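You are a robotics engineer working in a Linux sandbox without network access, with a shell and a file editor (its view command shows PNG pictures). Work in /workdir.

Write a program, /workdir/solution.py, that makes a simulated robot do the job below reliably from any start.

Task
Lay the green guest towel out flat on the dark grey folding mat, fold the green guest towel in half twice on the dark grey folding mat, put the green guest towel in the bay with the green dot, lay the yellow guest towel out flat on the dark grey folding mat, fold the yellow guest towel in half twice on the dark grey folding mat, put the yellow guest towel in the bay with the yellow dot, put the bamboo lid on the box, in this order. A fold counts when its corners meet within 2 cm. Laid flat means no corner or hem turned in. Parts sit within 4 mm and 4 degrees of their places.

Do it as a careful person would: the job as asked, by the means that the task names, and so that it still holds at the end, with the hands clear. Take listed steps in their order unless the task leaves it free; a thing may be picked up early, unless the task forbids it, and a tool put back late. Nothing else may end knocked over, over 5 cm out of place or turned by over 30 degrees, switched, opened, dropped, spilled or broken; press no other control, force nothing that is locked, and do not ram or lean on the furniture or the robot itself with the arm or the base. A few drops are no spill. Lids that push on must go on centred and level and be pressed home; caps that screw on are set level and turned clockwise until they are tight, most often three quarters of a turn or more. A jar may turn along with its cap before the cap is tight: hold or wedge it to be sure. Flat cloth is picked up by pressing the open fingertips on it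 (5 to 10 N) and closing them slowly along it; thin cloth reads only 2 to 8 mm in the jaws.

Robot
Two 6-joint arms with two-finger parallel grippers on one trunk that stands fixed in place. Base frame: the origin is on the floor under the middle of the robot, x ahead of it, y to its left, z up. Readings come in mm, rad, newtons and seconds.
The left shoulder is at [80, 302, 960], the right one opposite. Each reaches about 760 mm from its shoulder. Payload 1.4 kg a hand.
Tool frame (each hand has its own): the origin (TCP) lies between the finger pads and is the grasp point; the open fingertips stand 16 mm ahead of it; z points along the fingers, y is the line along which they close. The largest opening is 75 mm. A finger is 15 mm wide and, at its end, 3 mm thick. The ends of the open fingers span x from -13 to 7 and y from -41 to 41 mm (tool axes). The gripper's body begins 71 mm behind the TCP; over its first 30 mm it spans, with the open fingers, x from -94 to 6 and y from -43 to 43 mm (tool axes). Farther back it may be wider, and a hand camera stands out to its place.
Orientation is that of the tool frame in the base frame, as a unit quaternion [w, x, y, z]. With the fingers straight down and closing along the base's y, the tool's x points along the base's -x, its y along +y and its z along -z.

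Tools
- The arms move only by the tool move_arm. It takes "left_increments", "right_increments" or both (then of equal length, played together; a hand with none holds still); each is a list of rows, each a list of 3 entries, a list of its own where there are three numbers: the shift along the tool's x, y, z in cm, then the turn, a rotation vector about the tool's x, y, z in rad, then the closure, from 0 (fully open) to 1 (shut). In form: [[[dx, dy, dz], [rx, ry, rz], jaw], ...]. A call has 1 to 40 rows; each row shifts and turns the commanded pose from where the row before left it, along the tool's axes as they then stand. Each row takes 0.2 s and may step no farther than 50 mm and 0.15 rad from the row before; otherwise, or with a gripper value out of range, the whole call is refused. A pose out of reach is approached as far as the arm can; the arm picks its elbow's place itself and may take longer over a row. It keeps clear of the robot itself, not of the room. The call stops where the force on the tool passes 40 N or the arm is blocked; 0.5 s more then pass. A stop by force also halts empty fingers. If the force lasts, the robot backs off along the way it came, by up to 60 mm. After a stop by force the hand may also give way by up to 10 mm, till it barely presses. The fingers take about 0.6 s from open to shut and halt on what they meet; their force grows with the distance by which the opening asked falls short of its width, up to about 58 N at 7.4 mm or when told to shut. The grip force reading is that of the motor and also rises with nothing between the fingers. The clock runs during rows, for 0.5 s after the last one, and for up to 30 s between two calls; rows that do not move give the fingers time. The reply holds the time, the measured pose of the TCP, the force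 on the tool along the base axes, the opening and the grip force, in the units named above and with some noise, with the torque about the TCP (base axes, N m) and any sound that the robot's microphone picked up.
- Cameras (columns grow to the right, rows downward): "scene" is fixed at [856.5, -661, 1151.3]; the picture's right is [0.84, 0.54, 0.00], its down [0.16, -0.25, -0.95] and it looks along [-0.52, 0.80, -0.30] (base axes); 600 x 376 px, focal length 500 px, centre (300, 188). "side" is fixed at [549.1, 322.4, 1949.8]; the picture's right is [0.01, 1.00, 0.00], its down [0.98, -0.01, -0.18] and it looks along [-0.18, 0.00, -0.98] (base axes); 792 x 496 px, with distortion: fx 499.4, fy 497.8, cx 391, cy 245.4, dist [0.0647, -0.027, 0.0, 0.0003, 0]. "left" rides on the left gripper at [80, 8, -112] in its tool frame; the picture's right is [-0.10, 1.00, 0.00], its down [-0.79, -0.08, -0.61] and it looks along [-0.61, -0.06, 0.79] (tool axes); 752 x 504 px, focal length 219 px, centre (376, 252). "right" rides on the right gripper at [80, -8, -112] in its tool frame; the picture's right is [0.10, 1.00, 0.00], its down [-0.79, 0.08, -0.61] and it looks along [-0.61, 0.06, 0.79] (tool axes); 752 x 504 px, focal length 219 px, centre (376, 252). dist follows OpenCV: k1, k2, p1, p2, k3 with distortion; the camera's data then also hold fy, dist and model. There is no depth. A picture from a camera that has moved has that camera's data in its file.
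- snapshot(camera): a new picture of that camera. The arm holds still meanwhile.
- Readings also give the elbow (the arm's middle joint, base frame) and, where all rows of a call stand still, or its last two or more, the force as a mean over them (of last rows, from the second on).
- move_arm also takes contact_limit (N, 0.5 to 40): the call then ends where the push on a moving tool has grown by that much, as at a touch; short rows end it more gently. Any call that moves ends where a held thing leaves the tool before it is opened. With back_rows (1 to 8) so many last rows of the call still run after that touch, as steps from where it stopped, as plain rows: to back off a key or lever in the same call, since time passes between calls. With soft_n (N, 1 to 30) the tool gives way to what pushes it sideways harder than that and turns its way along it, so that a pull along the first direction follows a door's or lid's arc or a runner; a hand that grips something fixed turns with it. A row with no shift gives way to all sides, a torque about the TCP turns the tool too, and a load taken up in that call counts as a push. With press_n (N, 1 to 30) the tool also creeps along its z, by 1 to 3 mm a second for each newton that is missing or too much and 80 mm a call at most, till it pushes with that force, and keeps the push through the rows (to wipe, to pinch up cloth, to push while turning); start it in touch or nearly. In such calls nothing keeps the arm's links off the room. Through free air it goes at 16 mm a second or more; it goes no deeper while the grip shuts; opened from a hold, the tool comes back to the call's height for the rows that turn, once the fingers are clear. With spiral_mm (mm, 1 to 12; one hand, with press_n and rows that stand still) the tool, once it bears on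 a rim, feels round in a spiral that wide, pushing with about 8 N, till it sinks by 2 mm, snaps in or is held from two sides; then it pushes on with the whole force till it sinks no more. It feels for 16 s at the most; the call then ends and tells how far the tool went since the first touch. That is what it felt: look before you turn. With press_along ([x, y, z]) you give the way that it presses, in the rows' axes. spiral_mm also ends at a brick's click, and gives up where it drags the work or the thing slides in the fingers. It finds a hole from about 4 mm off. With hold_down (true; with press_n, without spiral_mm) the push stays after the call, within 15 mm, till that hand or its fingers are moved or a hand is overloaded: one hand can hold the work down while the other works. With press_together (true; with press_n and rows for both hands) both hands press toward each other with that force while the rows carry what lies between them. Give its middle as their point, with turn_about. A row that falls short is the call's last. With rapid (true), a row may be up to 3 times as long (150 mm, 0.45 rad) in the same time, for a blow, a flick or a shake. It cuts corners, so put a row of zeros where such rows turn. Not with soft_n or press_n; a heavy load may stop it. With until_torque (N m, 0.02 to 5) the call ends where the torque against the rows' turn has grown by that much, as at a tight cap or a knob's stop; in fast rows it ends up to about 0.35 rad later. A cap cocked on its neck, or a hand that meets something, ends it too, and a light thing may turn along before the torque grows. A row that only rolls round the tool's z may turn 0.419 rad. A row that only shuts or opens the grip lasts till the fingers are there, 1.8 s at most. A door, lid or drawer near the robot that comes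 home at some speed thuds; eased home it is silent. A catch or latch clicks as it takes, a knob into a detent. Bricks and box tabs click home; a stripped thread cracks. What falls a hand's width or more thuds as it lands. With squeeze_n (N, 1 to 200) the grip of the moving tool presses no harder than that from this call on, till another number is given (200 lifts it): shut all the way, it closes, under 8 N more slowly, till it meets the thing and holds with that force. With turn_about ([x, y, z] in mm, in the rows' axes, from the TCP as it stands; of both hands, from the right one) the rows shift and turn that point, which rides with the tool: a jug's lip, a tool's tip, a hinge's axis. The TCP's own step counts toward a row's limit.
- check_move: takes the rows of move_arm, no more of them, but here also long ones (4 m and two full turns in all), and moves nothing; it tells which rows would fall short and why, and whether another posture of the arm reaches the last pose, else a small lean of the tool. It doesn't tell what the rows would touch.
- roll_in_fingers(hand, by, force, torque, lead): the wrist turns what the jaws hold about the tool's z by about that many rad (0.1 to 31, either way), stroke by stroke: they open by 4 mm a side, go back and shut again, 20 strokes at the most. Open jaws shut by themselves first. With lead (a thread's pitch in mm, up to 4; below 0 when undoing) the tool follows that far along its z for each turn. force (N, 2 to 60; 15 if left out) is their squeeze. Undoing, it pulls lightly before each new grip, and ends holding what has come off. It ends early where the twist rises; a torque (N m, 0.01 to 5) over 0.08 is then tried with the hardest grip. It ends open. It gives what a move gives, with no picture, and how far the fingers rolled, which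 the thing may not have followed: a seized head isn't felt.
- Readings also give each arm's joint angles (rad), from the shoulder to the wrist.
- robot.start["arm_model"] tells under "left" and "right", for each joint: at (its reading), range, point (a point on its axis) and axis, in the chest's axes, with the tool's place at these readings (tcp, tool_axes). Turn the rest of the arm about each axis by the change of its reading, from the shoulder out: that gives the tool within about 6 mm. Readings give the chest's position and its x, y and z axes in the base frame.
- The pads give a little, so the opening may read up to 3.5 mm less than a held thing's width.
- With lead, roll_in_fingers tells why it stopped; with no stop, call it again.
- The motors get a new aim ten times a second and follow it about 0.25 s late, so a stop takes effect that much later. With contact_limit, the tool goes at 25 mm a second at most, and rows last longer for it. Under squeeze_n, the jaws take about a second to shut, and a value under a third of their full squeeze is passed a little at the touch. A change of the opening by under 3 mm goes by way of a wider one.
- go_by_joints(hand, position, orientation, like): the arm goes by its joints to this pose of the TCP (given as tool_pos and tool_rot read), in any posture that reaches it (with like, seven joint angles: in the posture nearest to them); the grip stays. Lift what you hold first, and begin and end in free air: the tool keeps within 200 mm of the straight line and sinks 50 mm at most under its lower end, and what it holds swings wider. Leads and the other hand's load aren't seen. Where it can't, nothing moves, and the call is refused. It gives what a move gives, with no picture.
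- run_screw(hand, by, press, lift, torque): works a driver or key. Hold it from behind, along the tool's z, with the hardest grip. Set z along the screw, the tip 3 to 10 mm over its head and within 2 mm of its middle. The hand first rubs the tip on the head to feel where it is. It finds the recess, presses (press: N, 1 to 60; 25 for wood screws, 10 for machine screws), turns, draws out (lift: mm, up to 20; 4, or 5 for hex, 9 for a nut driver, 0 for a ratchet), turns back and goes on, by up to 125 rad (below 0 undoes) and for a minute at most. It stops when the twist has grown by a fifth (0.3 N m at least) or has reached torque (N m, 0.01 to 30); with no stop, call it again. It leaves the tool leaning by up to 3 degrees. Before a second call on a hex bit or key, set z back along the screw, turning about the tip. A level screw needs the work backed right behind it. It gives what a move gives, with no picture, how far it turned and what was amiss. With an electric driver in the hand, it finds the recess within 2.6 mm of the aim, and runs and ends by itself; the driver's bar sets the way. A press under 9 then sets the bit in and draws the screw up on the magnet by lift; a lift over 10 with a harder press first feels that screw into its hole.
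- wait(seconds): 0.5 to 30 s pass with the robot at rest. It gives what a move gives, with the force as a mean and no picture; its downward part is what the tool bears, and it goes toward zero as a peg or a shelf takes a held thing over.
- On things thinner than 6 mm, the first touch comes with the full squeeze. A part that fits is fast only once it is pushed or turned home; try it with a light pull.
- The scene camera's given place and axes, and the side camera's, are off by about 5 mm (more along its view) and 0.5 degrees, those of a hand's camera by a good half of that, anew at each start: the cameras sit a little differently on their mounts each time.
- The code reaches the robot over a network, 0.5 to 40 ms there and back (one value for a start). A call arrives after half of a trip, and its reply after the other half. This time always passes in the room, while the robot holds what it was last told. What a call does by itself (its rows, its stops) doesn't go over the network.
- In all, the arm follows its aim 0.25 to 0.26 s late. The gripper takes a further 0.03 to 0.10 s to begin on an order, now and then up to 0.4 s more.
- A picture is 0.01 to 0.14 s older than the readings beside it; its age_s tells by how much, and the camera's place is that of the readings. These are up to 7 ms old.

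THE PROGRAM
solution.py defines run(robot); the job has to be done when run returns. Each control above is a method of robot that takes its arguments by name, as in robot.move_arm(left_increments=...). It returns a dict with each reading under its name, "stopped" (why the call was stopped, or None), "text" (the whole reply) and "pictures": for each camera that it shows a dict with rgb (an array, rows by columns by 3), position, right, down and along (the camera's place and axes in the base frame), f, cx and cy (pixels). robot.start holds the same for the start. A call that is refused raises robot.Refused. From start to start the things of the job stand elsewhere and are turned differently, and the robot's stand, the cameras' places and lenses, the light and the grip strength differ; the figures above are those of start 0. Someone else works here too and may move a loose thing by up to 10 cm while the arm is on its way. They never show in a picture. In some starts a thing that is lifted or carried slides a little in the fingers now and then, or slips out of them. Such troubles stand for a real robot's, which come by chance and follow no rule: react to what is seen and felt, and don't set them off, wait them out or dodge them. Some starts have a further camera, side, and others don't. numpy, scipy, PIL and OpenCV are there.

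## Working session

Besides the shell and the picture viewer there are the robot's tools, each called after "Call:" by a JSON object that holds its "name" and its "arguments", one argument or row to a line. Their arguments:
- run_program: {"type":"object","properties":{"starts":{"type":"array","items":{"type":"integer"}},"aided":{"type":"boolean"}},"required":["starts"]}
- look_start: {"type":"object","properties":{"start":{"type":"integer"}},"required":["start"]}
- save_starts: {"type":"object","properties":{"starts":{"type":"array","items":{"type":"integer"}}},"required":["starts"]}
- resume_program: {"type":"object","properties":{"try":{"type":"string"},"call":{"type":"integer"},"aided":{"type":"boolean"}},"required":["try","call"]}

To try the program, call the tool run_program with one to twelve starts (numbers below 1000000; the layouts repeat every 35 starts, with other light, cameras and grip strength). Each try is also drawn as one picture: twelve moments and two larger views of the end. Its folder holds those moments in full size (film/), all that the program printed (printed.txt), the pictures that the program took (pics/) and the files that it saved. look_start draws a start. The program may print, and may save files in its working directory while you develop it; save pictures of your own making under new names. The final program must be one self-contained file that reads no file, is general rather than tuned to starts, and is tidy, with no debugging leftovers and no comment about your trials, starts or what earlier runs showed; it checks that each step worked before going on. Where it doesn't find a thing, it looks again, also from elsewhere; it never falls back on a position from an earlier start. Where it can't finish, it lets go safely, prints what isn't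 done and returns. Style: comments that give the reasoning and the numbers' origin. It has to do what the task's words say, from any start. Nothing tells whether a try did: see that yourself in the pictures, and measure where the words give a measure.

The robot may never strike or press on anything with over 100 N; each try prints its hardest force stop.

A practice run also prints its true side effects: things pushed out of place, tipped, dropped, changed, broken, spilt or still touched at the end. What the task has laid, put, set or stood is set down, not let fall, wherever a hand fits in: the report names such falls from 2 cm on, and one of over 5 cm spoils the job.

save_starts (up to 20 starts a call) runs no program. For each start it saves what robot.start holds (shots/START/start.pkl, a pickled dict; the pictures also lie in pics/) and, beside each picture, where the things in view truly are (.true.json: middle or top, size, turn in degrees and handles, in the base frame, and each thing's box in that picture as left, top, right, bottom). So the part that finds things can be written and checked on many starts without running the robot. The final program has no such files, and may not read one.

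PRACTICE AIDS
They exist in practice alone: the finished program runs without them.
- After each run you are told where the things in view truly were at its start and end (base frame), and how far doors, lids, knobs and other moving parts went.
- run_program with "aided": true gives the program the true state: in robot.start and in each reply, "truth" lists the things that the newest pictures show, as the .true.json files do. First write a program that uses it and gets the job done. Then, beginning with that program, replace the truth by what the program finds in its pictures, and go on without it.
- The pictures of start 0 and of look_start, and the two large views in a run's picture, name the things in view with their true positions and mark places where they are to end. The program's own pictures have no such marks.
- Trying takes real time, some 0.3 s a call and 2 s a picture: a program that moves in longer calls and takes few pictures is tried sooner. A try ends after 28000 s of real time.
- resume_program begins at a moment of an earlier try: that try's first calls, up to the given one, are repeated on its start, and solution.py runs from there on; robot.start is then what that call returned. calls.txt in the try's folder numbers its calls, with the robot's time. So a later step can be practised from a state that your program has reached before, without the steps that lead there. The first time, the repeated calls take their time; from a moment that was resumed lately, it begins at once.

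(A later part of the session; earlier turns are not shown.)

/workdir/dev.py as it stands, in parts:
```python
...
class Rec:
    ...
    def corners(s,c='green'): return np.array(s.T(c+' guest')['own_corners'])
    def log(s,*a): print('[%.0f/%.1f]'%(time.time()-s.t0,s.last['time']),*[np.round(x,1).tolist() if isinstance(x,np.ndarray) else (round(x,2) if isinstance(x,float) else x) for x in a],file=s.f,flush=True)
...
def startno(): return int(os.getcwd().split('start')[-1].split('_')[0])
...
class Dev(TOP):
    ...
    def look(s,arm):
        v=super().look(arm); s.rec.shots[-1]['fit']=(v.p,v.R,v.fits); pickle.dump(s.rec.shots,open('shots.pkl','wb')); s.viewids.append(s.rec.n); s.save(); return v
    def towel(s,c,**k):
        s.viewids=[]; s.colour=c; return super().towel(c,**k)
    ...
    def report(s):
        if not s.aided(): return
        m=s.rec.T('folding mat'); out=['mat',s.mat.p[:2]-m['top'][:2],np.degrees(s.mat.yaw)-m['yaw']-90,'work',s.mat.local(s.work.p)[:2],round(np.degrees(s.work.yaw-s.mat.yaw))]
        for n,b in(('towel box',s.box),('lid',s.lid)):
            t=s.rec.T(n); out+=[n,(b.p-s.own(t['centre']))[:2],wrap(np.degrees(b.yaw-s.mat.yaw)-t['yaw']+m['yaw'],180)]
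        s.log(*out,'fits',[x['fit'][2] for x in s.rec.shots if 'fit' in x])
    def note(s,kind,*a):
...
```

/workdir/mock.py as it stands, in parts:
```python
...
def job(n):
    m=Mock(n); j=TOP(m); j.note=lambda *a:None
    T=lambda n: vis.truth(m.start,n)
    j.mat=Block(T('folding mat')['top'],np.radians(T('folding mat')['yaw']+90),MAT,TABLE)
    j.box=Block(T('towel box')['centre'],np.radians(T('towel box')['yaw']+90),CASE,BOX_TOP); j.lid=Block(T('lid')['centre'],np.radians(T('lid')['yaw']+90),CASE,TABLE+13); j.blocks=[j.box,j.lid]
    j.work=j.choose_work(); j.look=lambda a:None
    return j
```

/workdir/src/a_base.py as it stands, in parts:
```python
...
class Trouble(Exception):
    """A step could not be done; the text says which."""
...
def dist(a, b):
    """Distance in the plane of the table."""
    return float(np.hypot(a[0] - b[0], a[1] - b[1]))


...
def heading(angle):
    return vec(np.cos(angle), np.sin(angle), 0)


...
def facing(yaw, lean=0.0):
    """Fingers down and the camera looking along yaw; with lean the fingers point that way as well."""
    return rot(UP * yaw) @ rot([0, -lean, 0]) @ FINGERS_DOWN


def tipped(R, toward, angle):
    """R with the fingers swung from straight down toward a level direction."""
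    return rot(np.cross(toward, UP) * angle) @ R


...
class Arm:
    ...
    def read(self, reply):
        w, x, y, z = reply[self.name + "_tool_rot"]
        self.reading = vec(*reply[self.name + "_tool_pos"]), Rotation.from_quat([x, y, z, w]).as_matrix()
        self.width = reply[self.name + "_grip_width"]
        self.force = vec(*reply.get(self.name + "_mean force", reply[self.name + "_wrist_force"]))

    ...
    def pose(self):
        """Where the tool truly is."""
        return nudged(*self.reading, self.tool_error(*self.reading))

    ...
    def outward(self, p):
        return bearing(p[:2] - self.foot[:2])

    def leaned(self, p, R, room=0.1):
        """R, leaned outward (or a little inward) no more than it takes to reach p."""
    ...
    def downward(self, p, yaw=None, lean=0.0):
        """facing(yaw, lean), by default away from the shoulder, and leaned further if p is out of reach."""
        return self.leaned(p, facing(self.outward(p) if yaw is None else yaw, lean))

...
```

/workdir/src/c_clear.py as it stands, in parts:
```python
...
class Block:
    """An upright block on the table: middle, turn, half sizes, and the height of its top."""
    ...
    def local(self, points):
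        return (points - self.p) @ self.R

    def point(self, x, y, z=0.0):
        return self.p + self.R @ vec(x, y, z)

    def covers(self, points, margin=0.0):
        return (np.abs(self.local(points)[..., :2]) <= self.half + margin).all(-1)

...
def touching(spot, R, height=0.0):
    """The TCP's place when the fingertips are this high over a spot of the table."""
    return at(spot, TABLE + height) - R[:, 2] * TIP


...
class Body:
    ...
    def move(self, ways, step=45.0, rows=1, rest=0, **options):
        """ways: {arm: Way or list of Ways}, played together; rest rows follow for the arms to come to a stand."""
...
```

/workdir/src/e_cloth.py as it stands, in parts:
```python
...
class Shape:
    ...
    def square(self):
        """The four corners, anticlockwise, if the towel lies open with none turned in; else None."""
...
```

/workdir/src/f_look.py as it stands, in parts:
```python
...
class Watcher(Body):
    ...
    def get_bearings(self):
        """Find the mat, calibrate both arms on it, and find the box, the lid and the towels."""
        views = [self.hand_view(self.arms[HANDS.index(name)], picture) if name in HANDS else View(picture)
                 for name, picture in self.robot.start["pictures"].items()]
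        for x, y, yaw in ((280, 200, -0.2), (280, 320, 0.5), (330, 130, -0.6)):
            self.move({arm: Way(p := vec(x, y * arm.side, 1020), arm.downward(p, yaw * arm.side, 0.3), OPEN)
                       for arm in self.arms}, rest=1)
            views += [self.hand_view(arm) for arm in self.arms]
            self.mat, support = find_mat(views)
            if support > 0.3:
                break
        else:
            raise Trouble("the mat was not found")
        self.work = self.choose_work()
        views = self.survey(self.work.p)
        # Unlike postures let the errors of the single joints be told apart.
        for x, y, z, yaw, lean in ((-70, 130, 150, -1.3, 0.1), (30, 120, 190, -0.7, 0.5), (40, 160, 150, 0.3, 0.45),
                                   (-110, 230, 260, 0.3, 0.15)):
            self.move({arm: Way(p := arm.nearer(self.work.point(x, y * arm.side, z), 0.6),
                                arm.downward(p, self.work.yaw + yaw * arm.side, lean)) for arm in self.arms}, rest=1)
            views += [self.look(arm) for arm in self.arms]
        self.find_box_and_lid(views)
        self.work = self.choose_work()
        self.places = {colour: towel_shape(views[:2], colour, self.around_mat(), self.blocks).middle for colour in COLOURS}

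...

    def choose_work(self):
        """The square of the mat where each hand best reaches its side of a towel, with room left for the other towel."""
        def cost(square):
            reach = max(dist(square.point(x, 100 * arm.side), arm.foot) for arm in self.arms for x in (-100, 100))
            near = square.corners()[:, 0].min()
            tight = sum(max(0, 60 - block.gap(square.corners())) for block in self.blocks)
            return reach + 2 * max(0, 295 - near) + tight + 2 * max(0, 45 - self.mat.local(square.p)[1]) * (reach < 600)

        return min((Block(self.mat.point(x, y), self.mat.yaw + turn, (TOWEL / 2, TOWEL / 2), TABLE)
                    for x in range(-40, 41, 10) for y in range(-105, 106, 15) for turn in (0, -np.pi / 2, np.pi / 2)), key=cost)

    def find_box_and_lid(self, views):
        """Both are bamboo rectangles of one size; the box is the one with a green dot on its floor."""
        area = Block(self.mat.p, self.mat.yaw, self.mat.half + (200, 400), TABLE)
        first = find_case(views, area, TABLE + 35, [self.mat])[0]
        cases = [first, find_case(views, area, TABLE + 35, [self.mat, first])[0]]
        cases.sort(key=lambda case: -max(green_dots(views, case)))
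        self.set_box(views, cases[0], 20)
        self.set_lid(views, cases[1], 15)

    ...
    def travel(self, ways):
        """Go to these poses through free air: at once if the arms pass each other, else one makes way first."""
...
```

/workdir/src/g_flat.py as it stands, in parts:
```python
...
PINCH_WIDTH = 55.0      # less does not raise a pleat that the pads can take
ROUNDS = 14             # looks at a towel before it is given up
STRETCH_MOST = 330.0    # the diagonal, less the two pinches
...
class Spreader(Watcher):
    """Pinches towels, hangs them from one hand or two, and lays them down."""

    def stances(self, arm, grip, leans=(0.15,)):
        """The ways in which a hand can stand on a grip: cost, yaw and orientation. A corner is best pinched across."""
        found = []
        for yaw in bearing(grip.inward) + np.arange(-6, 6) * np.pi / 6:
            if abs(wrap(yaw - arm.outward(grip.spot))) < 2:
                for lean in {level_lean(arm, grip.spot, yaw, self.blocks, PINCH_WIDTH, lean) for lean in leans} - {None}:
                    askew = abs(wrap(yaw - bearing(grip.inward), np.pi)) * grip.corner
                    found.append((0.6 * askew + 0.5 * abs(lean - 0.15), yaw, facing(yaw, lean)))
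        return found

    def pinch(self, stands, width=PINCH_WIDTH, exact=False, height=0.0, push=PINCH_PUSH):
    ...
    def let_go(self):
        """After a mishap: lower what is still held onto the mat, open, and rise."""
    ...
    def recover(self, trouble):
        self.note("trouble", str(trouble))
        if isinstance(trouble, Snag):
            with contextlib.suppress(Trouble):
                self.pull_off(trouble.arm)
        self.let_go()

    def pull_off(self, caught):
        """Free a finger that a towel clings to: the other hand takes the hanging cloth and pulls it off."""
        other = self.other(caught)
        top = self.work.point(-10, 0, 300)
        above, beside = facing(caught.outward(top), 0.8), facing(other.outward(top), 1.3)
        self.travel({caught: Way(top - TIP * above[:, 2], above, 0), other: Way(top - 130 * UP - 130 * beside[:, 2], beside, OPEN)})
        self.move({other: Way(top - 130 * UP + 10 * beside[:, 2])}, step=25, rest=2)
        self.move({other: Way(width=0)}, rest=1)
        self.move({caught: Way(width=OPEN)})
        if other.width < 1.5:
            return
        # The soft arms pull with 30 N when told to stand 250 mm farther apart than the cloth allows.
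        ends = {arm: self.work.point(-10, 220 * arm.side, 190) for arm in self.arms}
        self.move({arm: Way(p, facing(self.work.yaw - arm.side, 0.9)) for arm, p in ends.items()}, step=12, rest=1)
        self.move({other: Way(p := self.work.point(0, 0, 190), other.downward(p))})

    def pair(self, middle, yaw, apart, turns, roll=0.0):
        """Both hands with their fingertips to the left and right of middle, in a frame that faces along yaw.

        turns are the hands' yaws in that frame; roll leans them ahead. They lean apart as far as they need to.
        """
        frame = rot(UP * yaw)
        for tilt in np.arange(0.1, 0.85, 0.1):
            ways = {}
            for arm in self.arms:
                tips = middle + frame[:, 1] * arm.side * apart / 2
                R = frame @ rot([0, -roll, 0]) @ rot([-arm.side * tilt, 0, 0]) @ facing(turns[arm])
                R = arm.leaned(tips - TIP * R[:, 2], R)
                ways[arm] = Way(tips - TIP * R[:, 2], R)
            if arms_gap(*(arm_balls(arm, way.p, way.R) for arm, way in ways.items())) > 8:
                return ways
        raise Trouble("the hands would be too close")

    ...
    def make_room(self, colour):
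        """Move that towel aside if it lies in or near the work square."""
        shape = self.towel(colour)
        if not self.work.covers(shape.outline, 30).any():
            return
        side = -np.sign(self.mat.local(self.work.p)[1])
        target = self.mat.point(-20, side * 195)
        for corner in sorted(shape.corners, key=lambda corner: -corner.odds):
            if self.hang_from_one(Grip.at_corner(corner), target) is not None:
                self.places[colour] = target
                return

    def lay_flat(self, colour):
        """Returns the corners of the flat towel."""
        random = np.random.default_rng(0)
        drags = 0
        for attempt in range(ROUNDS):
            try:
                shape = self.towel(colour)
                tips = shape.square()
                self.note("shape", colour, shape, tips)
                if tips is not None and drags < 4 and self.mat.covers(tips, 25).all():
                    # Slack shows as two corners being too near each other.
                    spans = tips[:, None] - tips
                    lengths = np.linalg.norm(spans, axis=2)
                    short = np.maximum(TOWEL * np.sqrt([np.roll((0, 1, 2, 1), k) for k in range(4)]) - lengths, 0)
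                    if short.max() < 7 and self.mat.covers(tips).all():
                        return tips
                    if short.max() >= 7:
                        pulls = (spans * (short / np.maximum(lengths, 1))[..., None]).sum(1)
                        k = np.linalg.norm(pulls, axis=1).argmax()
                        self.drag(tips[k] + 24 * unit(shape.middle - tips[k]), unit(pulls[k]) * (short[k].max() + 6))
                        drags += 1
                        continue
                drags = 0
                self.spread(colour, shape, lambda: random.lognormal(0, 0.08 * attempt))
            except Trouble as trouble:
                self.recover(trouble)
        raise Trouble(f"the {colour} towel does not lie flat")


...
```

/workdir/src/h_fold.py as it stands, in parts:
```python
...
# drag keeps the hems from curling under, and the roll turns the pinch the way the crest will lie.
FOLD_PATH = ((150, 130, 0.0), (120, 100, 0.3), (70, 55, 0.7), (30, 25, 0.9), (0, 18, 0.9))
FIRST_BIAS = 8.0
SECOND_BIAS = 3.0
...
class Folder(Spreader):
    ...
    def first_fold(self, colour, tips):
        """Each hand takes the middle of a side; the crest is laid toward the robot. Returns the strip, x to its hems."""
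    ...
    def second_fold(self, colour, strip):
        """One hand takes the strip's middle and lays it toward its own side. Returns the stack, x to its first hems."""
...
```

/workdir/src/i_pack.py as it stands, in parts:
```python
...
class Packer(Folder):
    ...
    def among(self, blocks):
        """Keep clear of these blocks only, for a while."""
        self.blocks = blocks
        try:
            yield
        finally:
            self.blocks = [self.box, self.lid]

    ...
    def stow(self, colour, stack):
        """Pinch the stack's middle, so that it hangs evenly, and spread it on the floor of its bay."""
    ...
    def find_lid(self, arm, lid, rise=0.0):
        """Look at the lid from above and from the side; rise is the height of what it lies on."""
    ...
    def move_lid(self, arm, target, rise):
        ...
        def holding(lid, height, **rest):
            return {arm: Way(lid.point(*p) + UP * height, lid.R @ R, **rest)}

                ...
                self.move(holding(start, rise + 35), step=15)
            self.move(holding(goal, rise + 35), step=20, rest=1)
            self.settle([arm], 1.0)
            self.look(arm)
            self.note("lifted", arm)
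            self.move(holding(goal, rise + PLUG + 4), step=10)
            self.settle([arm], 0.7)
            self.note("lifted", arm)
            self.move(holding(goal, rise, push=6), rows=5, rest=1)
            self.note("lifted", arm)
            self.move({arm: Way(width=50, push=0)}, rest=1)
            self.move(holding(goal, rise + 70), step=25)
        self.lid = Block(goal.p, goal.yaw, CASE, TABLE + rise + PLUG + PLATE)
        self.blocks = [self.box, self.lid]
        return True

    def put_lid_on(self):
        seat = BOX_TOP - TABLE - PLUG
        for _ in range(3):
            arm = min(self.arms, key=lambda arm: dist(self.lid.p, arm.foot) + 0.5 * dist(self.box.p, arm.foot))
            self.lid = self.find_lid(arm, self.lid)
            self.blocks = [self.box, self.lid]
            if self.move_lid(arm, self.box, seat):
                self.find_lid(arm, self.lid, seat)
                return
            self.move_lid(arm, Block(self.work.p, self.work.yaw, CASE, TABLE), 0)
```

View /workdir/view/a.png

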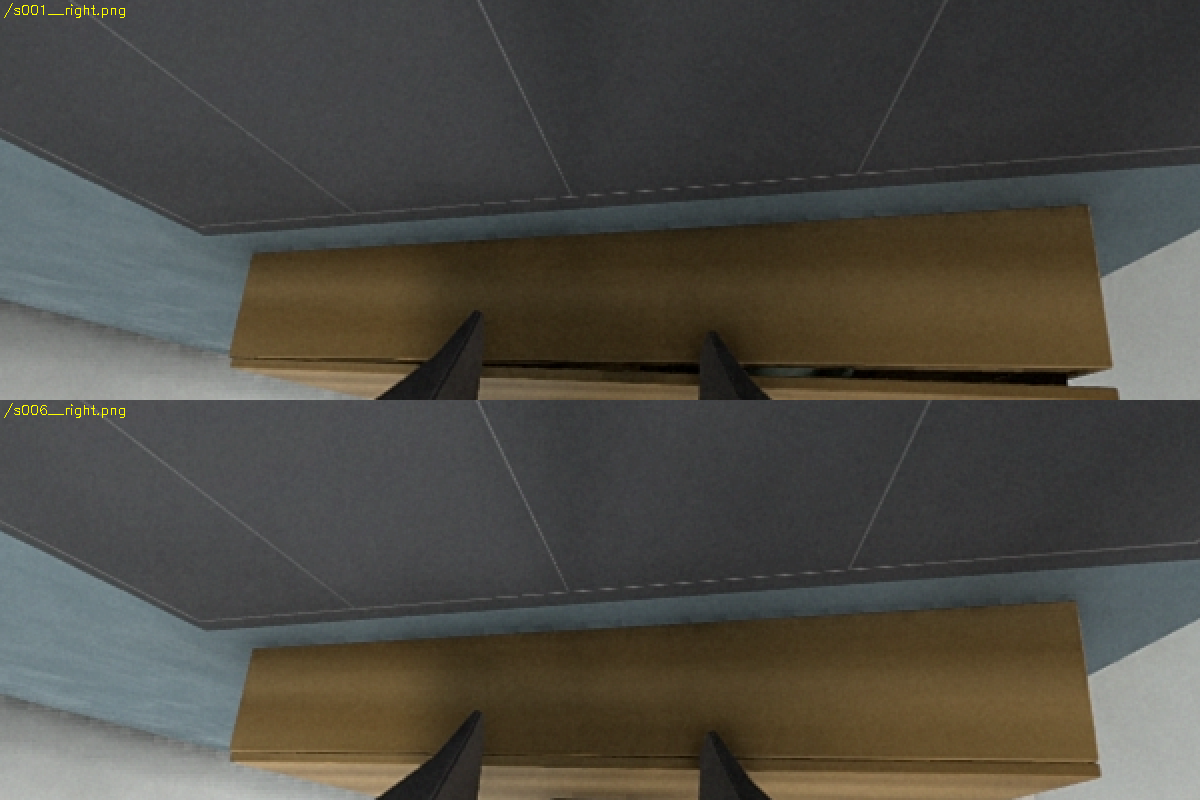

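```bash
cd /workdir; python3 - <<'E'
def sub(f,a,b):
    s=open('src/'+f).read(); assert s.count(a)==1,(f,a); open('src/'+f,'w').write(s.replace(a,b))
sub('h_fold.py','((150, 130, 0.0), (120, 100, 0.3), (70, 55, 0.7), (30, 25, 0.9), (0, 18, 0.9))','((205, 130, 0.2), (175, 106, 0.3), (125, 86, 0.45), (75, 56, 0.7), (35, 28, 0.9), (0, 18, 0.9))')
sub('h_fold.py','FIRST_BIAS = 8.0','FIRST_BIAS = 6.0')
s=open('src/f_look.py').read()
a=s.index('    def choose_work'); b=s.index('    def find_box_and_lid')
s=s[:a]+'''    def choose_work(self, shun=None):
        """The square of the mat where each hand best reaches its side of a towel, away from the point shun."""
        def cost(square):
            reach = max(dist(square.point(x, 100 * arm.side), arm.foot) for arm in self.arms for x in (-100, 100))
            near = square.corners()[:, 0].min()
            tight = sum(max(0, 60 - block.gap(square.corners())) for block in self.blocks)
            crowded = 0 if shun is None else max(0, 235 - np.abs(square.local(shun)).max())
            return reach + 2 * max(0, 295 - near) + 2 * tight + 1.5 * crowded

        return min((Block(self.mat.point(x, y), self.mat.yaw + turn, (TOWEL / 2, TOWEL / 2), TABLE)
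                    for x in range(-40, 41, 10) for y in range(-105, 106, 10) for turn in (0, -np.pi / 2, np.pi / 2)), key=cost)

'''+s[b:]
s=s.replace('''        self.find_box_and_lid(views)
        self.work = self.choose_work()
''','''        self.find_box_and_lid(views)
''')
open('src/f_look.py','w').write(s)
sub('g_flat.py','self.work.covers(shape.outline, 30)','self.work.covers(shape.outline, 10)')
sub('g_flat.py','self.mat.point(-20, side * 195)','self.mat.point(-20, side * 165)')
s=open('src/g_flat.py').read()
a=s.index('    def pull_off'); b=s.index('    def pair(')
s=s[:a]+'''    def pull_off(self, caught):
        """Free a finger that a towel clings to: the other hand takes the hanging cloth and pulls it off.
        Where it takes it, and how the caught hand is turned, differs from try to try."""
        other = self.other(caught)
        top = self.work.point(-10, 0, 300)
        below = top - self.random.uniform(120, 190) * UP
        above, beside = facing(caught.outward(top), 0.8), facing(other.outward(top), 1.1)
        self.travel({caught: Way(top - TIP * above[:, 2], above, 0), other: Way(below - 120 * at(beside[:, 2], 0), beside, OPEN)})
        self.move({other: Way(below + 10 * at(beside[:, 2], 0))}, step=25, rest=2)
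        self.move({other: Way(width=0)}, rest=1)
        self.move({caught: Way(width=OPEN)})
        if other.width < 1.5:
            return
        # The soft arms pull with 30 N when told to stand 200 mm farther apart than the cloth allows.
        left, turn = heading(self.work.yaw + np.pi / 2), self.random.uniform(0, 1.2)
        self.move({arm: Way(self.work.point(-10, 220 * arm.side, 170), tipped(facing(self.work.yaw - turn * arm.side), -arm.side * left, 0.9))
                   for arm in self.arms}, step=12, rest=1)
        self.move({arm: Way(p := self.work.point(0, 90 * arm.side, 170), arm.downward(p)) for arm in self.arms})

'''+s[b:]
s=s.replace("        random = np.random.default_rng(0)\n","").replace("lambda: random.lognormal","lambda: self.random.lognormal")
s=s.replace('''and lays them down."""

''','''and lays them down."""

    random = np.random.default_rng(0)

''',1)
open('src/g_flat.py','w').write(s)
s=open('src/i_pack.py').read()
s=s.replace("self.move(holding(goal, rise, push=6), rows=5, rest=1)","self.move(holding(goal, rise, push=15 if rise else 3), rows=5, rest=1)")
s=s.replace('''                self.find_lid(arm, self.lid, seat)
                return
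''','''                self.press_lid()
                self.find_lid(arm, self.lid, seat)
                return
''').replace('''    def put_lid_on''','''    def press_lid(self):
        """Press either end of the lid home with the fingertips. Returns how far each end stands over its seat."""
        heights = []
        for x in (-130, 130):
            spot = self.box.point(x, 0)
            arm = min(self.arms, key=lambda arm: dist(spot, arm.foot))
            R = arm.leaned(at(spot, BOX_TOP + 70), facing(arm.outward(spot), 0.1), 0.3)
            seated = BOX_TOP + PLATE - TABLE
            self.reach({arm: Way(touching(spot, R, seated + 55), R, 0)})
            self.look(arm)
            with self.among([]):
                self.move({arm: Way(touching(spot, R, seated + 15))}, step=25)
                self.move({arm: Way(touching(spot, R, seated), push=12)}, rows=4, rest=1)
                heights.append((arm.pose[0] + TIP * arm.pose[1][:, 2])[2] - TABLE - seated)
                self.move({arm: Way(touching(spot, R, seated + 55), push=0)}, rows=3)
        self.note("pressed", *heights)
        return heights

    def put_lid_on''')
open('src/i_pack.py','w').write(s)
E
cat > src/j_job.py <<'E'


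# ---------------------------------------------------------------------------------------------
# The job
# ---------------------------------------------------------------------------------------------

class Job(Packer):

    def do_towel(self, colour, waiting):
        """Flat, folded twice, into its bay; a fold that comes out uneven is begun again from the flat towel."""
        self.work = self.choose_work(self.places[waiting] if waiting else None)
        self.note("work", self.mat.local(self.work.p)[:2])
        for _ in range(2):
            try:
                if waiting:
                    self.make_room(waiting)
                    waiting = None
                strip = self.first_fold(colour, self.lay_flat(colour))
                self.stow(colour, self.second_fold(colour, strip))
                return
            except Trouble as trouble:
                self.recover(trouble)
        raise Trouble(f"the {colour} towel is not folded and in its bay")
E
sed -i 's/^ROUNDS = 14 /ROUNDS = 9  /' src/g_flat.py
sed -i "s/j.work=j.choose_work();/j.work=j.choose_work(np.array(T('yellow g')['centre']));/" mock.py
cat > solution.py <<'E'
import sys,re; sys.path.insert(0,'/workdir')
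from dev import *
import dev
def run(robot):
    dev.SECOND_DEPTH=(35.,50.,63.)[startno()%3]
    d=Dev(robot); d.log('depth',dev.SECOND_DEPTH)
    d.get_bearings(); d.report()
    try:
        d.do_towel('green','yellow'); d.do_towel('yellow',None); d.put_lid_on()
    except Trouble as t: d.log('GAVE UP',t); d.let_go()
E
python3 t4.py 10 11 24 2 7 20
```

```text
10 [[450, -25], [-0.0, -0.1, -0.0, -0.1], 'f0.0 ok', [450, -25], [-0.0, -0.1, -0.0, -0.1], 'f0.3 ok', 'pull: the arms would meet@self.move({arm: Way(p := self.work', 'lid ok'] True 4 184
11 [[450, -85], [-0.0, -0.4, -0.0, -0.4], 'f0.0 ok', [450, -85], [-0.0, -0.4, -0.0, -0.4], 'f0.3 ok', 'pull: the arms would meet@self.move({other: Way(below + 10 *', 'lid ok'] True 4 179
24 [[450, -85], [-0.0, -0.4, -0.0, -0.4], 'f0.0 ok', [450, -85], [-0.0, -0.4, -0.0, -0.4], 'f0.3 ok', 'pull: the arms would meet@self.move({other: Way(below + 10 *', 'lid ok'] True 4 177
2 [[480, 74], [0.0, 0.0, 0.0, 0.0], 'f0.0 ok', [480, 74], [0.0, 0.0, 0.0, 0.0], 'f0.3 ok', 'pull ok', 'lid ok'] True 4 206
7 [[480, 74], [0.0, 0.0, 0.0, 0.0], 'f0.0 ok', [480, 74], [0.0, 0.0, 0.0, 0.0], 'f0.3 ok', 'pull ok', 'lid ok'] True 4 208
20 [[450, -25], [-0.0, -0.1, 0.3, 0.0], 'f0.0 ok', [450, -25], [-0.0, -0.1, -0.0, -0.1], 'f0.3 ok', 'pull ok', 'lid ok'] True 3 203
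```

```bash
cd /workdir; sed -i 's/uniform(120, 190)/uniform(140, 190)/; s/facing(other.outward(top), 1.1)/facing(other.outward(top), 1.3)/; s/self.work.point(0, 90 \* arm.side, 170)/self.work.point(-20, 125 * arm.side, 170)/' src/g_flat.py; python3 t4.py 10 11 24 | cut -c100-
```

```text
', 'pull ok', 'lid ok'] True 4 204
', 'pull ok', 'lid ok'] True 4 205
', 'pull ok', 'lid ok'] True 4 204
```

Call:
{"name": "run_program", "arguments": {
  "starts": [1,2,3,5,7,9,11,14,15,19,20,24],
  "aided": true
}}

```text
start 1: the program ran to its end; ended at 595 s after 351 calls; force stops 1, the hardest at 40 N; side effects: none; picture: runs/031_start1/film.png
truly, at the start (base frame, mm): green guest towel middle [550.0, 56.0, 757.0], its own corners [[548.0, 107.0, 743.0], [473.0, 65.0, 743.0], [545.0, -64.0, 747.0], [672.0, 128.0, 773.0]], 43% lying open; dark grey folding mat top [465.0, -95.0, 740.0], turned -90.0 degrees; bay with the green dot top [385.0, 265.0, 746.0], turned -90.0 degrees; yellow guest towel middle [478.0, -231.0, 755.0], its own corners [[526.0, -221.0, 743.0], [435.0, -289.0, 743.0], [467.0, -175.0, 748.0], [574.0, -119.0, 743.0]], 43% lying open; bay with the yellow dot top [555.0, 265.0, 746.0], turned -90.0 degrees; bamboo lid middle [443.0, -422.0, 758.0], turned -89.0 degrees; bamboo towel box middle [470.0, 265.0, 767.0], turned -90.0 degrees
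truly, at the end (base frame, mm): green guest towel middle [381.0, 266.0, 762.0], its own corners [[435.0, 209.0, 749.0], [428.0, 198.0, 758.0], [443.0, 212.0, 761.0], [442.0, 223.0, 749.0]], 26% lying open; dark grey folding mat top [465.0, -95.0, 740.0], turned -90.0 degrees; bay with the green dot top [385.0, 265.0, 746.0], turned -90.0 degrees; yellow guest towel middle [375.0, -54.0, 749.0], its own corners [[416.0, 6.0, 748.0], [334.0, -145.0, 772.0], [393.0, 10.0, 749.0], [506.0, 52.0, 743.0]], 53% lying open; bay with the yellow dot top [555.0, 265.0, 746.0], turned -90.0 degrees; bamboo lid middle [443.0, -422.0, 758.0], turned -89.0 degrees; red t-shirt middle [480.0, 528.0, 770.0], its own corners (two of the hem, then the upper outer ends) [[432.0, 693.0, 750.0], [497.0, 608.0, 810.0], [608.0, 571.0, 751.0], [381.0, 621.0, 782.0]], the middle of its top edge [543.0, 378.0, 752.0], 19% lying open; bamboo towel box middle [470.0, 265.0, 767.0], turned -90.0 degrees

start 2: the program ran to its end; ended at 596 s after 374 calls; force stops 7, the hardest at 46 N; side effects: none; picture: runs/031_start2/film.png
truly, at the start (base frame, mm): green guest towel middle [463.0, 152.0, 756.0], its own corners [[463.0, 207.0, 743.0], [392.0, 158.0, 743.0], [470.0, 22.0, 747.0], [580.0, 229.0, 777.0]], 44% lying open; dark grey folding mat top [415.0, 5.0, 740.0], turned -90.0 degrees; bay with the green dot top [335.0, 365.0, 746.0], turned -90.0 degrees; yellow guest towel middle [385.0, -138.0, 754.0], its own corners [[426.0, -129.0, 743.0], [338.0, -201.0, 743.0], [366.0, -108.0, 772.0], [508.0, -44.0, 743.0]], 49% lying open; bay with the yellow dot top [505.0, 365.0, 746.0], turned -90.0 degrees; bamboo lid middle [404.0, -323.0, 758.0], turned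 -85.0 degrees; bamboo towel box middle [420.0, 365.0, 767.0], turned -90.0 degrees
truly, at the end (base frame, mm): green guest towel middle [344.0, 366.0, 762.0], its own corners [[391.0, 301.0, 749.0], [392.0, 295.0, 762.0], [402.0, 306.0, 767.0], [406.0, 322.0, 749.0]], 26% lying open; dark grey folding mat top [415.0, 5.0, 740.0], turned -90.0 degrees; bay with the green dot top [335.0, 365.0, 746.0], turned -90.0 degrees; yellow guest towel middle [319.0, -61.0, 751.0], its own corners [[379.0, -91.0, 743.0], [274.0, 113.0, 746.0], [463.0, -53.0, 746.0], [304.0, -139.0, 743.0]], 55% lying open; bay with the yellow dot top [505.0, 365.0, 746.0], turned -90.0 degrees; bamboo lid middle [404.0, -323.0, 758.0], turned -85.0 degrees; bamboo towel box middle [420.0, 365.0, 767.0], turned -90.0 degrees; blue t-shirt middle [727.0, -228.0, 780.0], its own corners (two of the hem, then the upper outer ends) [[738.0, -225.0, 789.0], [694.0, -366.0, 781.0], [739.0, -257.0, 840.0], [586.0, -131.0, 743.0]], the middle of its top edge [631.0, -216.0, 768.0], 15% lying open

start 3: the program ran to its end; ended at 408 s after 270 calls; force stops 0; side effects: none; picture: runs/031_start3/film.png
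truly, at the start (base frame, mm): green guest towel middle [510.0, 51.0, 758.0], its own corners [[507.0, 103.0, 743.0], [435.0, 56.0, 743.0], [516.0, -71.0, 748.0], [623.0, 131.0, 774.0]], 42% lying open; dark grey folding mat top [465.0, -95.0, 740.0], turned -90.0 degrees; bay with the green dot top [385.0, 265.0, 746.0], turned -90.0 degrees; yellow guest towel middle [393.0, -231.0, 753.0], its own corners [[449.0, -231.0, 743.0], [353.0, -294.0, 743.0], [272.0, -146.0, 743.0], [517.0, -138.0, 743.0]], 56% lying open; bay with the yellow dot top [555.0, 265.0, 746.0], turned -90.0 degrees; bamboo lid middle [474.0, -419.0, 758.0], turned -95.0 degrees; bamboo towel box middle [470.0, 265.0, 767.0], turned -90.0 degrees
truly, at the end (base frame, mm): green guest towel middle [393.0, 267.0, 764.0], its own corners [[438.0, 211.0, 749.0], [426.0, 186.0, 782.0], [449.0, 212.0, 762.0], [451.0, 223.0, 749.0]], 27% lying open; dark grey folding mat top [465.0, -95.0, 740.0], turned -90.0 degrees; bay with the green dot top [385.0, 265.0, 746.0], turned -90.0 degrees; yellow guest towel middle [489.0, -10.0, 750.0], its own corners [[350.0, -124.0, 746.0], [474.0, 64.0, 743.0], [607.0, 99.0, 743.0], [602.0, -90.0, 743.0]], 58% lying open; bay with the yellow dot top [555.0, 265.0, 746.0], turned -90.0 degrees; bamboo lid middle [474.0, -419.0, 758.0], turned -95.0 degrees; bamboo towel box middle [470.0, 265.0, 767.0], turned -90.0 degrees; blue t-shirt middle [777.0, -328.0, 780.0], its own corners (two of the hem, then the upper outer ends) [[788.0, -325.0, 789.0], [744.0, -466.0, 781.0], [789.0, -357.0, 840.0], [635.0, -231.0, 743.0]], the middle of its top edge [681.0, -316.0, 768.0], 15% lying open

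start 5: the program ran to its end; ended at 749 s after 460 calls; force stops 1, the hardest at 40 N; side effects: none; picture: runs/031_start5/film.png
truly, at the start (base frame, mm): green guest towel middle [414.0, 118.0, 758.0], its own corners [[424.0, 165.0, 743.0], [341.0, 141.0, 743.0], [383.0, 7.0, 743.0], [542.0, 162.0, 776.0]], 41% lying open; dark grey folding mat top [415.0, -45.0, 740.0], turned -90.0 degrees; bay with the green dot top [335.0, 315.0, 746.0], turned -90.0 degrees; yellow guest towel middle [397.0, -193.0, 754.0], its own corners [[445.0, -187.0, 743.0], [353.0, -251.0, 744.0], [390.0, -141.0, 748.0], [508.0, -83.0, 743.0]], 47% lying open; bay with the yellow dot top [505.0, 315.0, 746.0], turned -90.0 degrees; bamboo lid middle [421.0, -426.0, 758.0], turned -91.0 degrees; bamboo towel box middle [420.0, 315.0, 767.0], turned -90.0 degrees
truly, at the end (base frame, mm): green guest towel middle [343.0, 313.0, 762.0], its own corners [[394.0, 243.0, 754.0], [397.0, 255.0, 765.0], [401.0, 273.0, 750.0], [391.0, 244.0, 749.0]], 25% lying open; dark grey folding mat top [415.0, -45.0, 740.0], turned -90.0 degrees; yellow guest towel middle [342.0, 80.0, 750.0], its own corners [[337.0, 73.0, 743.0], [476.0, 45.0, 743.0], [292.0, -82.0, 763.0], [414.0, 133.0, 761.0]], 48% lying open; bay with the yellow dot top [505.0, 315.0, 746.0], turned -90.0 degrees; bamboo lid middle [421.0, -426.0, 758.0], turned -91.0 degrees; bamboo towel box middle [420.0, 315.0, 767.0], turned -90.0 degrees; red t-shirt middle [430.0, 578.0, 770.0], its own corners (two of the hem, then the upper outer ends) [[383.0, 743.0, 750.0], [447.0, 658.0, 810.0], [558.0, 621.0, 751.0], [331.0, 671.0, 782.0]], the middle of its top edge [493.0, 428.0, 752.0],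 19% lying open

start 7: the program ran to its end; ended at 622 s after 450 calls; force stops 1, the hardest at 43 N; side effects: none; picture: runs/031_start7/film.png
truly, at the start (base frame, mm): green guest towel middle [491.0, 180.0, 768.0], its own corners [[491.0, 220.0, 743.0], [427.0, 162.0, 743.0], [431.0, 147.0, 817.0], [580.0, 274.0, 770.0]], 23% lying open; dark grey folding mat top [465.0, 5.0, 740.0], turned -90.0 degrees; bay with the green dot top [385.0, 365.0, 746.0], turned -90.0 degrees; yellow guest towel middle [474.0, -142.0, 754.0], its own corners [[521.0, -136.0, 743.0], [426.0, -203.0, 743.0], [452.0, -113.0, 772.0], [597.0, -50.0, 743.0]], 48% lying open; bay with the yellow dot top [555.0, 365.0, 746.0], turned -90.0 degrees; bamboo lid middle [461.0, -340.0, 758.0], turned -97.0 degrees; bamboo towel box middle [470.0, 365.0, 767.0], turned -90.0 degrees
truly, at the end (base frame, mm): green guest towel middle [387.0, 369.0, 761.0], its own corners [[450.0, 317.0, 749.0], [438.0, 297.0, 751.0], [443.0, 313.0, 765.0], [456.0, 329.0, 750.0]], 28% lying open; dark grey folding mat top [465.0, 5.0, 740.0], turned -90.0 degrees; bay with the green dot top [385.0, 365.0, 746.0], turned -90.0 degrees; yellow guest towel middle [558.0, 367.0, 760.0], its own corners [[628.0, 331.0, 749.0], [614.0, 313.0, 763.0], [619.0, 300.0, 753.0], [621.0, 306.0, 749.0]], 28% lying open; bay with the yellow dot top [555.0, 365.0, 746.0], turned -90.0 degrees; bamboo lid middle [470.0, 365.0, 804.0], turned -90.0 degrees; bamboo towel box middle [470.0, 365.0, 767.0], turned -90.0 degrees; red t-shirt middle [480.0, 628.0, 770.0], its own corners (two of the hem, then the upper outer ends) [[432.0, 793.0, 750.0], [497.0, 709.0, 810.0], [608.0,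 671.0, 751.0], [381.0, 721.0, 782.0]], the middle of its top edge [543.0, 479.0, 752.0], 19% lying open

start 9: the program ran to its end; ended at 542 s after 360 calls; force stops 4, the hardest at 40 N; side effects: none; picture: runs/031_start9/film.png
truly, at the start (base frame, mm): green guest towel middle [454.0, 20.0, 757.0], its own corners [[458.0, 72.0, 743.0], [380.0, 33.0, 743.0], [445.0, -99.0, 748.0], [581.0, 86.0, 773.0]], 43% lying open; dark grey folding mat top [415.0, -145.0, 740.0], turned -90.0 degrees; bay with the green dot top [335.0, 215.0, 746.0], turned -90.0 degrees; yellow guest towel middle [390.0, -273.0, 754.0], its own corners [[437.0, -267.0, 743.0], [345.0, -332.0, 743.0], [371.0, -238.0, 766.0], [513.0, -179.0, 743.0]], 49% lying open; bay with the yellow dot top [505.0, 215.0, 746.0], turned -90.0 degrees; bamboo lid middle [412.0, -467.0, 758.0], turned -92.0 degrees; bamboo towel box middle [420.0, 215.0, 767.0], turned -90.0 degrees
truly, at the end (base frame, mm): green guest towel middle [342.0, 209.0, 762.0], its own corners [[403.0, 162.0, 752.0], [393.0, 145.0, 751.0], [393.0, 144.0, 757.0], [395.0, 150.0, 765.0]], 25% lying open; dark grey folding mat top [415.0, -145.0, 740.0], turned -90.0 degrees; bay with the green dot top [335.0, 215.0, 746.0], turned -90.0 degrees; yellow guest towel middle [389.0, -271.0, 752.0], its own corners [[437.0, -267.0, 743.0], [345.0, -332.0, 743.0], [269.0, -176.0, 743.0], [521.0, -187.0, 743.0]], 58% lying open; bay with the yellow dot top [505.0, 215.0, 746.0], turned -90.0 degrees; bamboo lid middle [415.0, -470.0, 758.0], turned -92.0 degrees; blue t-shirt middle [727.0, -378.0, 780.0], its own corners (two of the hem, then the upper outer ends) [[738.0, -375.0, 789.0],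 [694.0, -516.0, 781.0], [739.0, -407.0, 840.0], [585.0, -281.0, 743.0]], the middle of its top edge [631.0, -366.0, 768.0], 15% lying open; red t-shirt middle [430.0, 478.0, 770.0], its own corners (two of the hem, then the upper outer ends) [[382.0, 643.0, 750.0], [447.0, 558.0, 810.0], [558.0, 521.0, 751.0], [331.0, 571.0, 782.0]], the middle of its top edge [493.0, 328.0, 752.0], 19% lying open; bamboo towel box middle [420.0, 215.0, 767.0], turned -90.0 degrees; ballot box leaflet middle [733.0, -910.0, 973.0], turned -90.0 degrees

start 11: the program ran to its end; ended at 521 s after 336 calls; force stops 1, the hardest at 40 N; side effects: none; picture: runs/031_start11/film.png
truly, at the start (base frame, mm): green guest towel middle [378.0, 5.0, 757.0], its own corners [[380.0, 58.0, 743.0], [303.0, 19.0, 743.0], [376.0, -122.0, 747.0], [505.0, 75.0, 771.0]], 44% lying open; dark grey folding mat top [365.0, -145.0, 740.0], turned -90.0 degrees; bay with the green dot top [285.0, 215.0, 746.0], turned -90.0 degrees; yellow guest towel middle [383.0, -280.0, 755.0], its own corners [[421.0, -269.0, 743.0], [344.0, -345.0, 743.0], [360.0, -255.0, 774.0], [494.0, -174.0, 743.0]], 47% lying open; bay with the yellow dot top [455.0, 215.0, 746.0], turned -90.0 degrees; bamboo lid middle [365.0, -499.0, 758.0], turned -94.0 degrees; bamboo towel box middle [370.0, 215.0, 767.0], turned -90.0 degrees; blue t-shirt middle [677.0, -378.0, 780.0], its own corners (two of the hem, then the upper outer ends) [[688.0, -375.0, 789.0], [644.0, -516.0, 781.0], [689.0, -406.0, 840.0], [535.0, -281.0, 743.0]], the middle of its top edge [581.0, -366.0, 768.0], 15% lying open
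truly, at the end (base frame, mm): green guest towel middle [273.0, 211.0, 761.0], its own corners [[324.0, 146.0, 749.0], [321.0, 139.0, 756.0], [340.0, 151.0, 758.0], [334.0, 171.0, 749.0]], 26% lying open; dark grey folding mat top [365.0, -145.0, 740.0], turned -90.0 degrees; bay with the green dot top [285.0, 215.0, 746.0], turned -90.0 degrees; yellow guest towel middle [457.0, 214.0, 760.0], its own corners [[502.0, 136.0, 749.0], [512.0, 159.0, 763.0], [503.0, 177.0, 749.0], [528.0, 167.0, 755.0]], 28% lying open; bay with the yellow dot top [455.0, 215.0, 746.0], turned -90.0 degrees; bamboo lid middle [370.0, -396.0, 758.0], turned -93.0 degrees; red t-shirt middle [380.0, 478.0, 770.0], its own corners (two of the hem, then the upper outer ends) [[332.0, 643.0, 750.0], [397.0, 558.0, 810.0], [508.0, 521.0, 751.0], [281.0, 571.0, 782.0]], the middle of its top edge [443.0, 328.0, 752.0], 19% lying open; blue t-shirt middle [677.0, -378.0, 780.0], its own corners (two of the hem, then the upper outer ends) [[688.0, -375.0, 789.0], [644.0, -516.0, 781.0], [689.0, -407.0, 840.0], [535.0, -281.0, 743.0]], the middle of its top edge [581.0, -366.0, 768.0], 15% lying open; bamboo towel box middle [370.0, 215.0, 767.0], turned -90.0 degrees

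start 14: the program ran to its end; ended at 811 s after 542 calls; force stops 2, the hardest at 40 N; side effects: none; picture: runs/031_start14/film.png
truly, at the start (base frame, mm): green guest towel middle [398.0, 163.0, 765.0], its own corners [[408.0, 197.0, 743.0], [329.0, 164.0, 743.0], [354.0, 193.0, 812.0], [530.0, 219.0, 755.0]], 26% lying open; dark grey folding mat top [365.0, 5.0, 740.0], turned -90.0 degrees; bay with the green dot top [285.0, 365.0, 746.0], turned -90.0 degrees; yellow guest towel middle [389.0, -128.0, 754.0], its own corners [[432.0, -122.0, 743.0], [346.0, -195.0, 743.0], [370.0, -96.0, 770.0], [506.0, -25.0, 743.0]], 49% lying open; bay with the yellow dot top [455.0, 365.0, 746.0], turned -90.0 degrees; bamboo lid middle [370.0, -383.0, 758.0], turned -91.0 degrees; bamboo towel box middle [370.0, 365.0, 767.0], turned -90.0 degrees
truly, at the end (base frame, mm): green guest towel middle [293.0, 361.0, 760.0], its own corners [[344.0, 293.0, 754.0], [356.0, 296.0, 749.0], [364.0, 325.0, 749.0], [348.0, 304.0, 765.0]], 28% lying open; dark grey folding mat top [365.0, 5.0, 740.0], turned -90.0 degrees; bay with the green dot top [285.0, 365.0, 746.0], turned -90.0 degrees; yellow guest towel middle [457.0, 362.0, 760.0], its own corners [[508.0, 289.0, 757.0], [506.0, 302.0, 769.0], [524.0, 317.0, 752.0], [513.0, 294.0, 751.0]], 28% lying open; bamboo lid middle [371.0, 365.0, 804.0], turned -90.0 degrees; bamboo towel box middle [370.0, 365.0, 767.0], turned -90.0 degrees; red t-shirt middle [380.0, 628.0, 770.0], its own corners (two of the hem, then the upper outer ends) [[333.0, 793.0, 750.0], [397.0, 708.0, 810.0], [508.0, 671.0, 751.0], [281.0, 721.0, 782.0]], the middle of its top edge [443.0, 478.0, 752.0],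 19% lying open

start 15: the program ran to its end; ended at 417 s after 291 calls; force stops 0; side effects: none; picture: runs/031_start15/film.png
truly, at the start (base frame, mm): green guest towel middle [417.0, 90.0, 757.0], its own corners [[418.0, 142.0, 743.0], [342.0, 99.0, 743.0], [415.0, -33.0, 748.0], [541.0, 163.0, 771.0]], 44% lying open; dark grey folding mat top [365.0, -45.0, 740.0], turned -90.0 degrees; bay with the green dot top [285.0, 315.0, 746.0], turned -90.0 degrees; yellow guest towel middle [327.0, -171.0, 755.0], its own corners [[372.0, -160.0, 743.0], [284.0, -226.0, 743.0], [316.0, -111.0, 749.0], [436.0, -76.0, 743.0]], 44% lying open; bay with the yellow dot top [455.0, 315.0, 746.0], turned -90.0 degrees; bamboo lid middle [379.0, -382.0, 758.0], turned -89.0 degrees; bamboo towel box middle [370.0, 315.0, 767.0], turned -90.0 degrees
truly, at the end (base frame, mm): green guest towel middle [285.0, 314.0, 759.0], its own corners [[349.0, 259.0, 751.0], [332.0, 241.0, 757.0], [344.0, 256.0, 768.0], [353.0, 268.0, 749.0]], 28% lying open; dark grey folding mat top [365.0, -45.0, 740.0], turned -90.0 degrees; bay with the green dot top [285.0, 315.0, 746.0], turned -90.0 degrees; yellow guest towel middle [456.0, 316.0, 760.0], its own corners [[517.0, 251.0, 749.0], [525.0, 276.0, 752.0], [509.0, 258.0, 764.0], [502.0, 252.0, 758.0]], 28% lying open; bay with the yellow dot top [455.0, 315.0, 746.0], turned -90.0 degrees; bamboo lid middle [369.0, 316.0, 804.0], turned -90.0 degrees; bamboo towel box middle [370.0, 315.0, 767.0], turned -90.0 degrees; red t-shirt middle [380.0, 578.0, 770.0], its own corners (two of the hem, then the upper outer ends) [[333.0, 743.0, 750.0], [397.0, 658.0, 810.0], [508.0, 621.0, 751.0], [281.0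, 671.0, 782.0]], the middle of its top edge [443.0, 428.0, 752.0], 19% lying open

start 19: the program ran to its end; ended at 498 s after 359 calls; force stops 0; side effects: none; picture: runs/031_start19/film.png
truly, at the start (base frame, mm): green guest towel middle [492.0, 115.0, 764.0], its own corners [[492.0, 156.0, 743.0], [421.0, 104.0, 743.0], [453.0, 132.0, 778.0], [601.0, 194.0, 755.0]], 28% lying open; dark grey folding mat top [465.0, -45.0, 740.0], turned -90.0 degrees; bay with the green dot top [385.0, 315.0, 746.0], turned -90.0 degrees; yellow guest towel middle [428.0, -187.0, 754.0], its own corners [[478.0, -178.0, 743.0], [388.0, -248.0, 744.0], [413.0, -118.0, 748.0], [530.0, -79.0, 743.0]], 45% lying open; bay with the yellow dot top [555.0, 315.0, 746.0], turned -90.0 degrees; bamboo lid middle [479.0, -394.0, 758.0], turned -89.0 degrees; bamboo towel box middle [470.0, 315.0, 767.0], turned -90.0 degrees
truly, at the end (base frame, mm): green guest towel middle [386.0, 321.0, 764.0], its own corners [[431.0, 258.0, 749.0], [445.0, 288.0, 752.0], [436.0, 270.0, 749.0], [412.0, 245.0, 749.0]], 26% lying open; dark grey folding mat top [465.0, -45.0, 740.0], turned -90.0 degrees; bay with the green dot top [385.0, 318.0, 746.0], turned -90.0 degrees; yellow guest towel middle [560.0, 327.0, 763.0], its own corners [[611.0, 268.0, 762.0], [609.0, 257.0, 753.0], [608.0, 262.0, 749.0], [620.0, 289.0, 750.0]], 25% lying open; bay with the yellow dot top [555.0, 317.0, 746.0], turned -90.0 degrees; bamboo lid middle [469.0, 316.0, 804.0], turned -90.0 degrees; bamboo towel box middle [470.0, 317.0, 767.0], turned -90.0 degrees; red t-shirt middle [480.0, 578.0, 770.0], its own corners (two of the hem, then the upper outer ends) [[433.0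, 743.0, 750.0], [497.0, 658.0, 810.0], [608.0, 621.0, 751.0], [381.0, 671.0, 782.0]], the middle of its top edge [543.0, 428.0, 752.0], 19% lying open

start 20: the program ran to its end; ended at 598 s after 421 calls; force stops 0; side effects: none; picture: runs/031_start20/film.png
truly, at the start (base frame, mm): green guest towel middle [592.0, 63.0, 757.0], its own corners [[600.0, 114.0, 743.0], [522.0, 81.0, 743.0], [576.0, -58.0, 747.0], [717.0, 123.0, 774.0]], 42% lying open; dark grey folding mat top [515.0, -95.0, 740.0], turned -90.0 degrees; bay with the green dot top [435.0, 265.0, 746.0], turned -90.0 degrees; yellow guest towel middle [465.0, -205.0, 754.0], its own corners [[512.0, -196.0, 743.0], [419.0, -261.0, 743.0], [453.0, -145.0, 748.0], [572.0, -91.0, 743.0]], 48% lying open; bay with the yellow dot top [605.0, 265.0, 746.0], turned -90.0 degrees; bamboo lid middle [506.0, -472.0, 758.0], turned -93.0 degrees; bamboo towel box middle [520.0, 265.0, 767.0], turned -90.0 degrees
truly, at the end (base frame, mm): green guest towel middle [446.0, 261.0, 763.0], its own corners [[507.0, 198.0, 763.0], [501.0, 209.0, 775.0], [479.0, 218.0, 749.0], [509.0, 202.0, 759.0]], 25% lying open; dark grey folding mat top [515.0, -95.0, 740.0], turned -90.0 degrees; bay with the green dot top [435.0, 265.0, 746.0], turned -90.0 degrees; yellow guest towel middle [613.0, 268.0, 762.0], its own corners [[682.0, 323.0, 759.0], [678.0, 322.0, 749.0], [661.0, 302.0, 749.0], [664.0, 328.0, 767.0]], 26% lying open; bay with the yellow dot top [605.0, 265.0, 746.0], turned -90.0 degrees; bamboo lid middle [520.0, 266.0, 804.0], turned -90.0 degrees; bamboo towel box middle [520.0, 265.0, 767.0], turned -90.0 degrees; red t-shirt middle [530.0, 528.0, 770.0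], its own corners (two of the hem, then the upper outer ends) [[482.0, 693.0, 750.0], [547.0, 608.0, 810.0], [658.0, 571.0, 751.0], [431.0, 621.0, 782.0]], the middle of its top edge [593.0, 378.0, 752.0], 19% lying open

start 24: the program ran to its end; ended at 548 s after 360 calls; force stops 1, the hardest at 40 N; side effects: none; picture: runs/031_start24/film.png
truly, at the start (base frame, mm): green guest towel middle [544.0, 17.0, 759.0], its own corners [[536.0, 76.0, 743.0], [471.0, 21.0, 743.0], [553.0, -100.0, 743.0], [643.0, 99.0, 779.0]], 40% lying open; dark grey folding mat top [465.0, -145.0, 740.0], turned -90.0 degrees; bay with the green dot top [385.0, 215.0, 746.0], turned -90.0 degrees; yellow guest towel middle [427.0, -282.0, 754.0], its own corners [[472.0, -280.0, 743.0], [375.0, -340.0, 743.0], [416.0, -246.0, 769.0], [556.0, -195.0, 743.0]], 49% lying open; bay with the yellow dot top [555.0, 215.0, 746.0], turned -90.0 degrees; bamboo lid middle [449.0, -477.0, 758.0], turned -86.0 degrees; bamboo towel box middle [470.0, 215.0, 767.0], turned -90.0 degrees
truly, at the end (base frame, mm): green guest towel middle [391.0, 211.0, 762.0], its own corners [[452.0, 144.0, 751.0], [444.0, 155.0, 760.0], [446.0, 158.0, 766.0], [452.0, 156.0, 749.0]], 26% lying open; dark grey folding mat top [465.0, -145.0, 740.0], turned -90.0 degrees; bay with the green dot top [385.0, 215.0, 746.0], turned -90.0 degrees; yellow guest towel middle [547.0, 211.0, 762.0], its own corners [[611.0, 154.0, 760.0], [609.0, 146.0, 754.0], [606.0, 153.0, 749.0], [588.0, 169.0, 749.0]], 26% lying open; bay with the yellow dot top [555.0, 215.0, 746.0], turned -90.0 degrees; bamboo lid middle [470.0, 216.0, 804.0], turned -90.0 degrees; bamboo towel box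 middle [470.0, 215.0, 767.0], turned -90.0 degrees; red t-shirt middle [480.0, 478.0, 770.0], its own corners (two of the hem, then the upper outer ends) [[432.0, 643.0, 750.0], [497.0, 558.0, 810.0], [608.0, 521.0, 751.0], [381.0, 571.0, 782.0]], the middle of its top edge [543.0, 328.0, 752.0], 19% lying open
```

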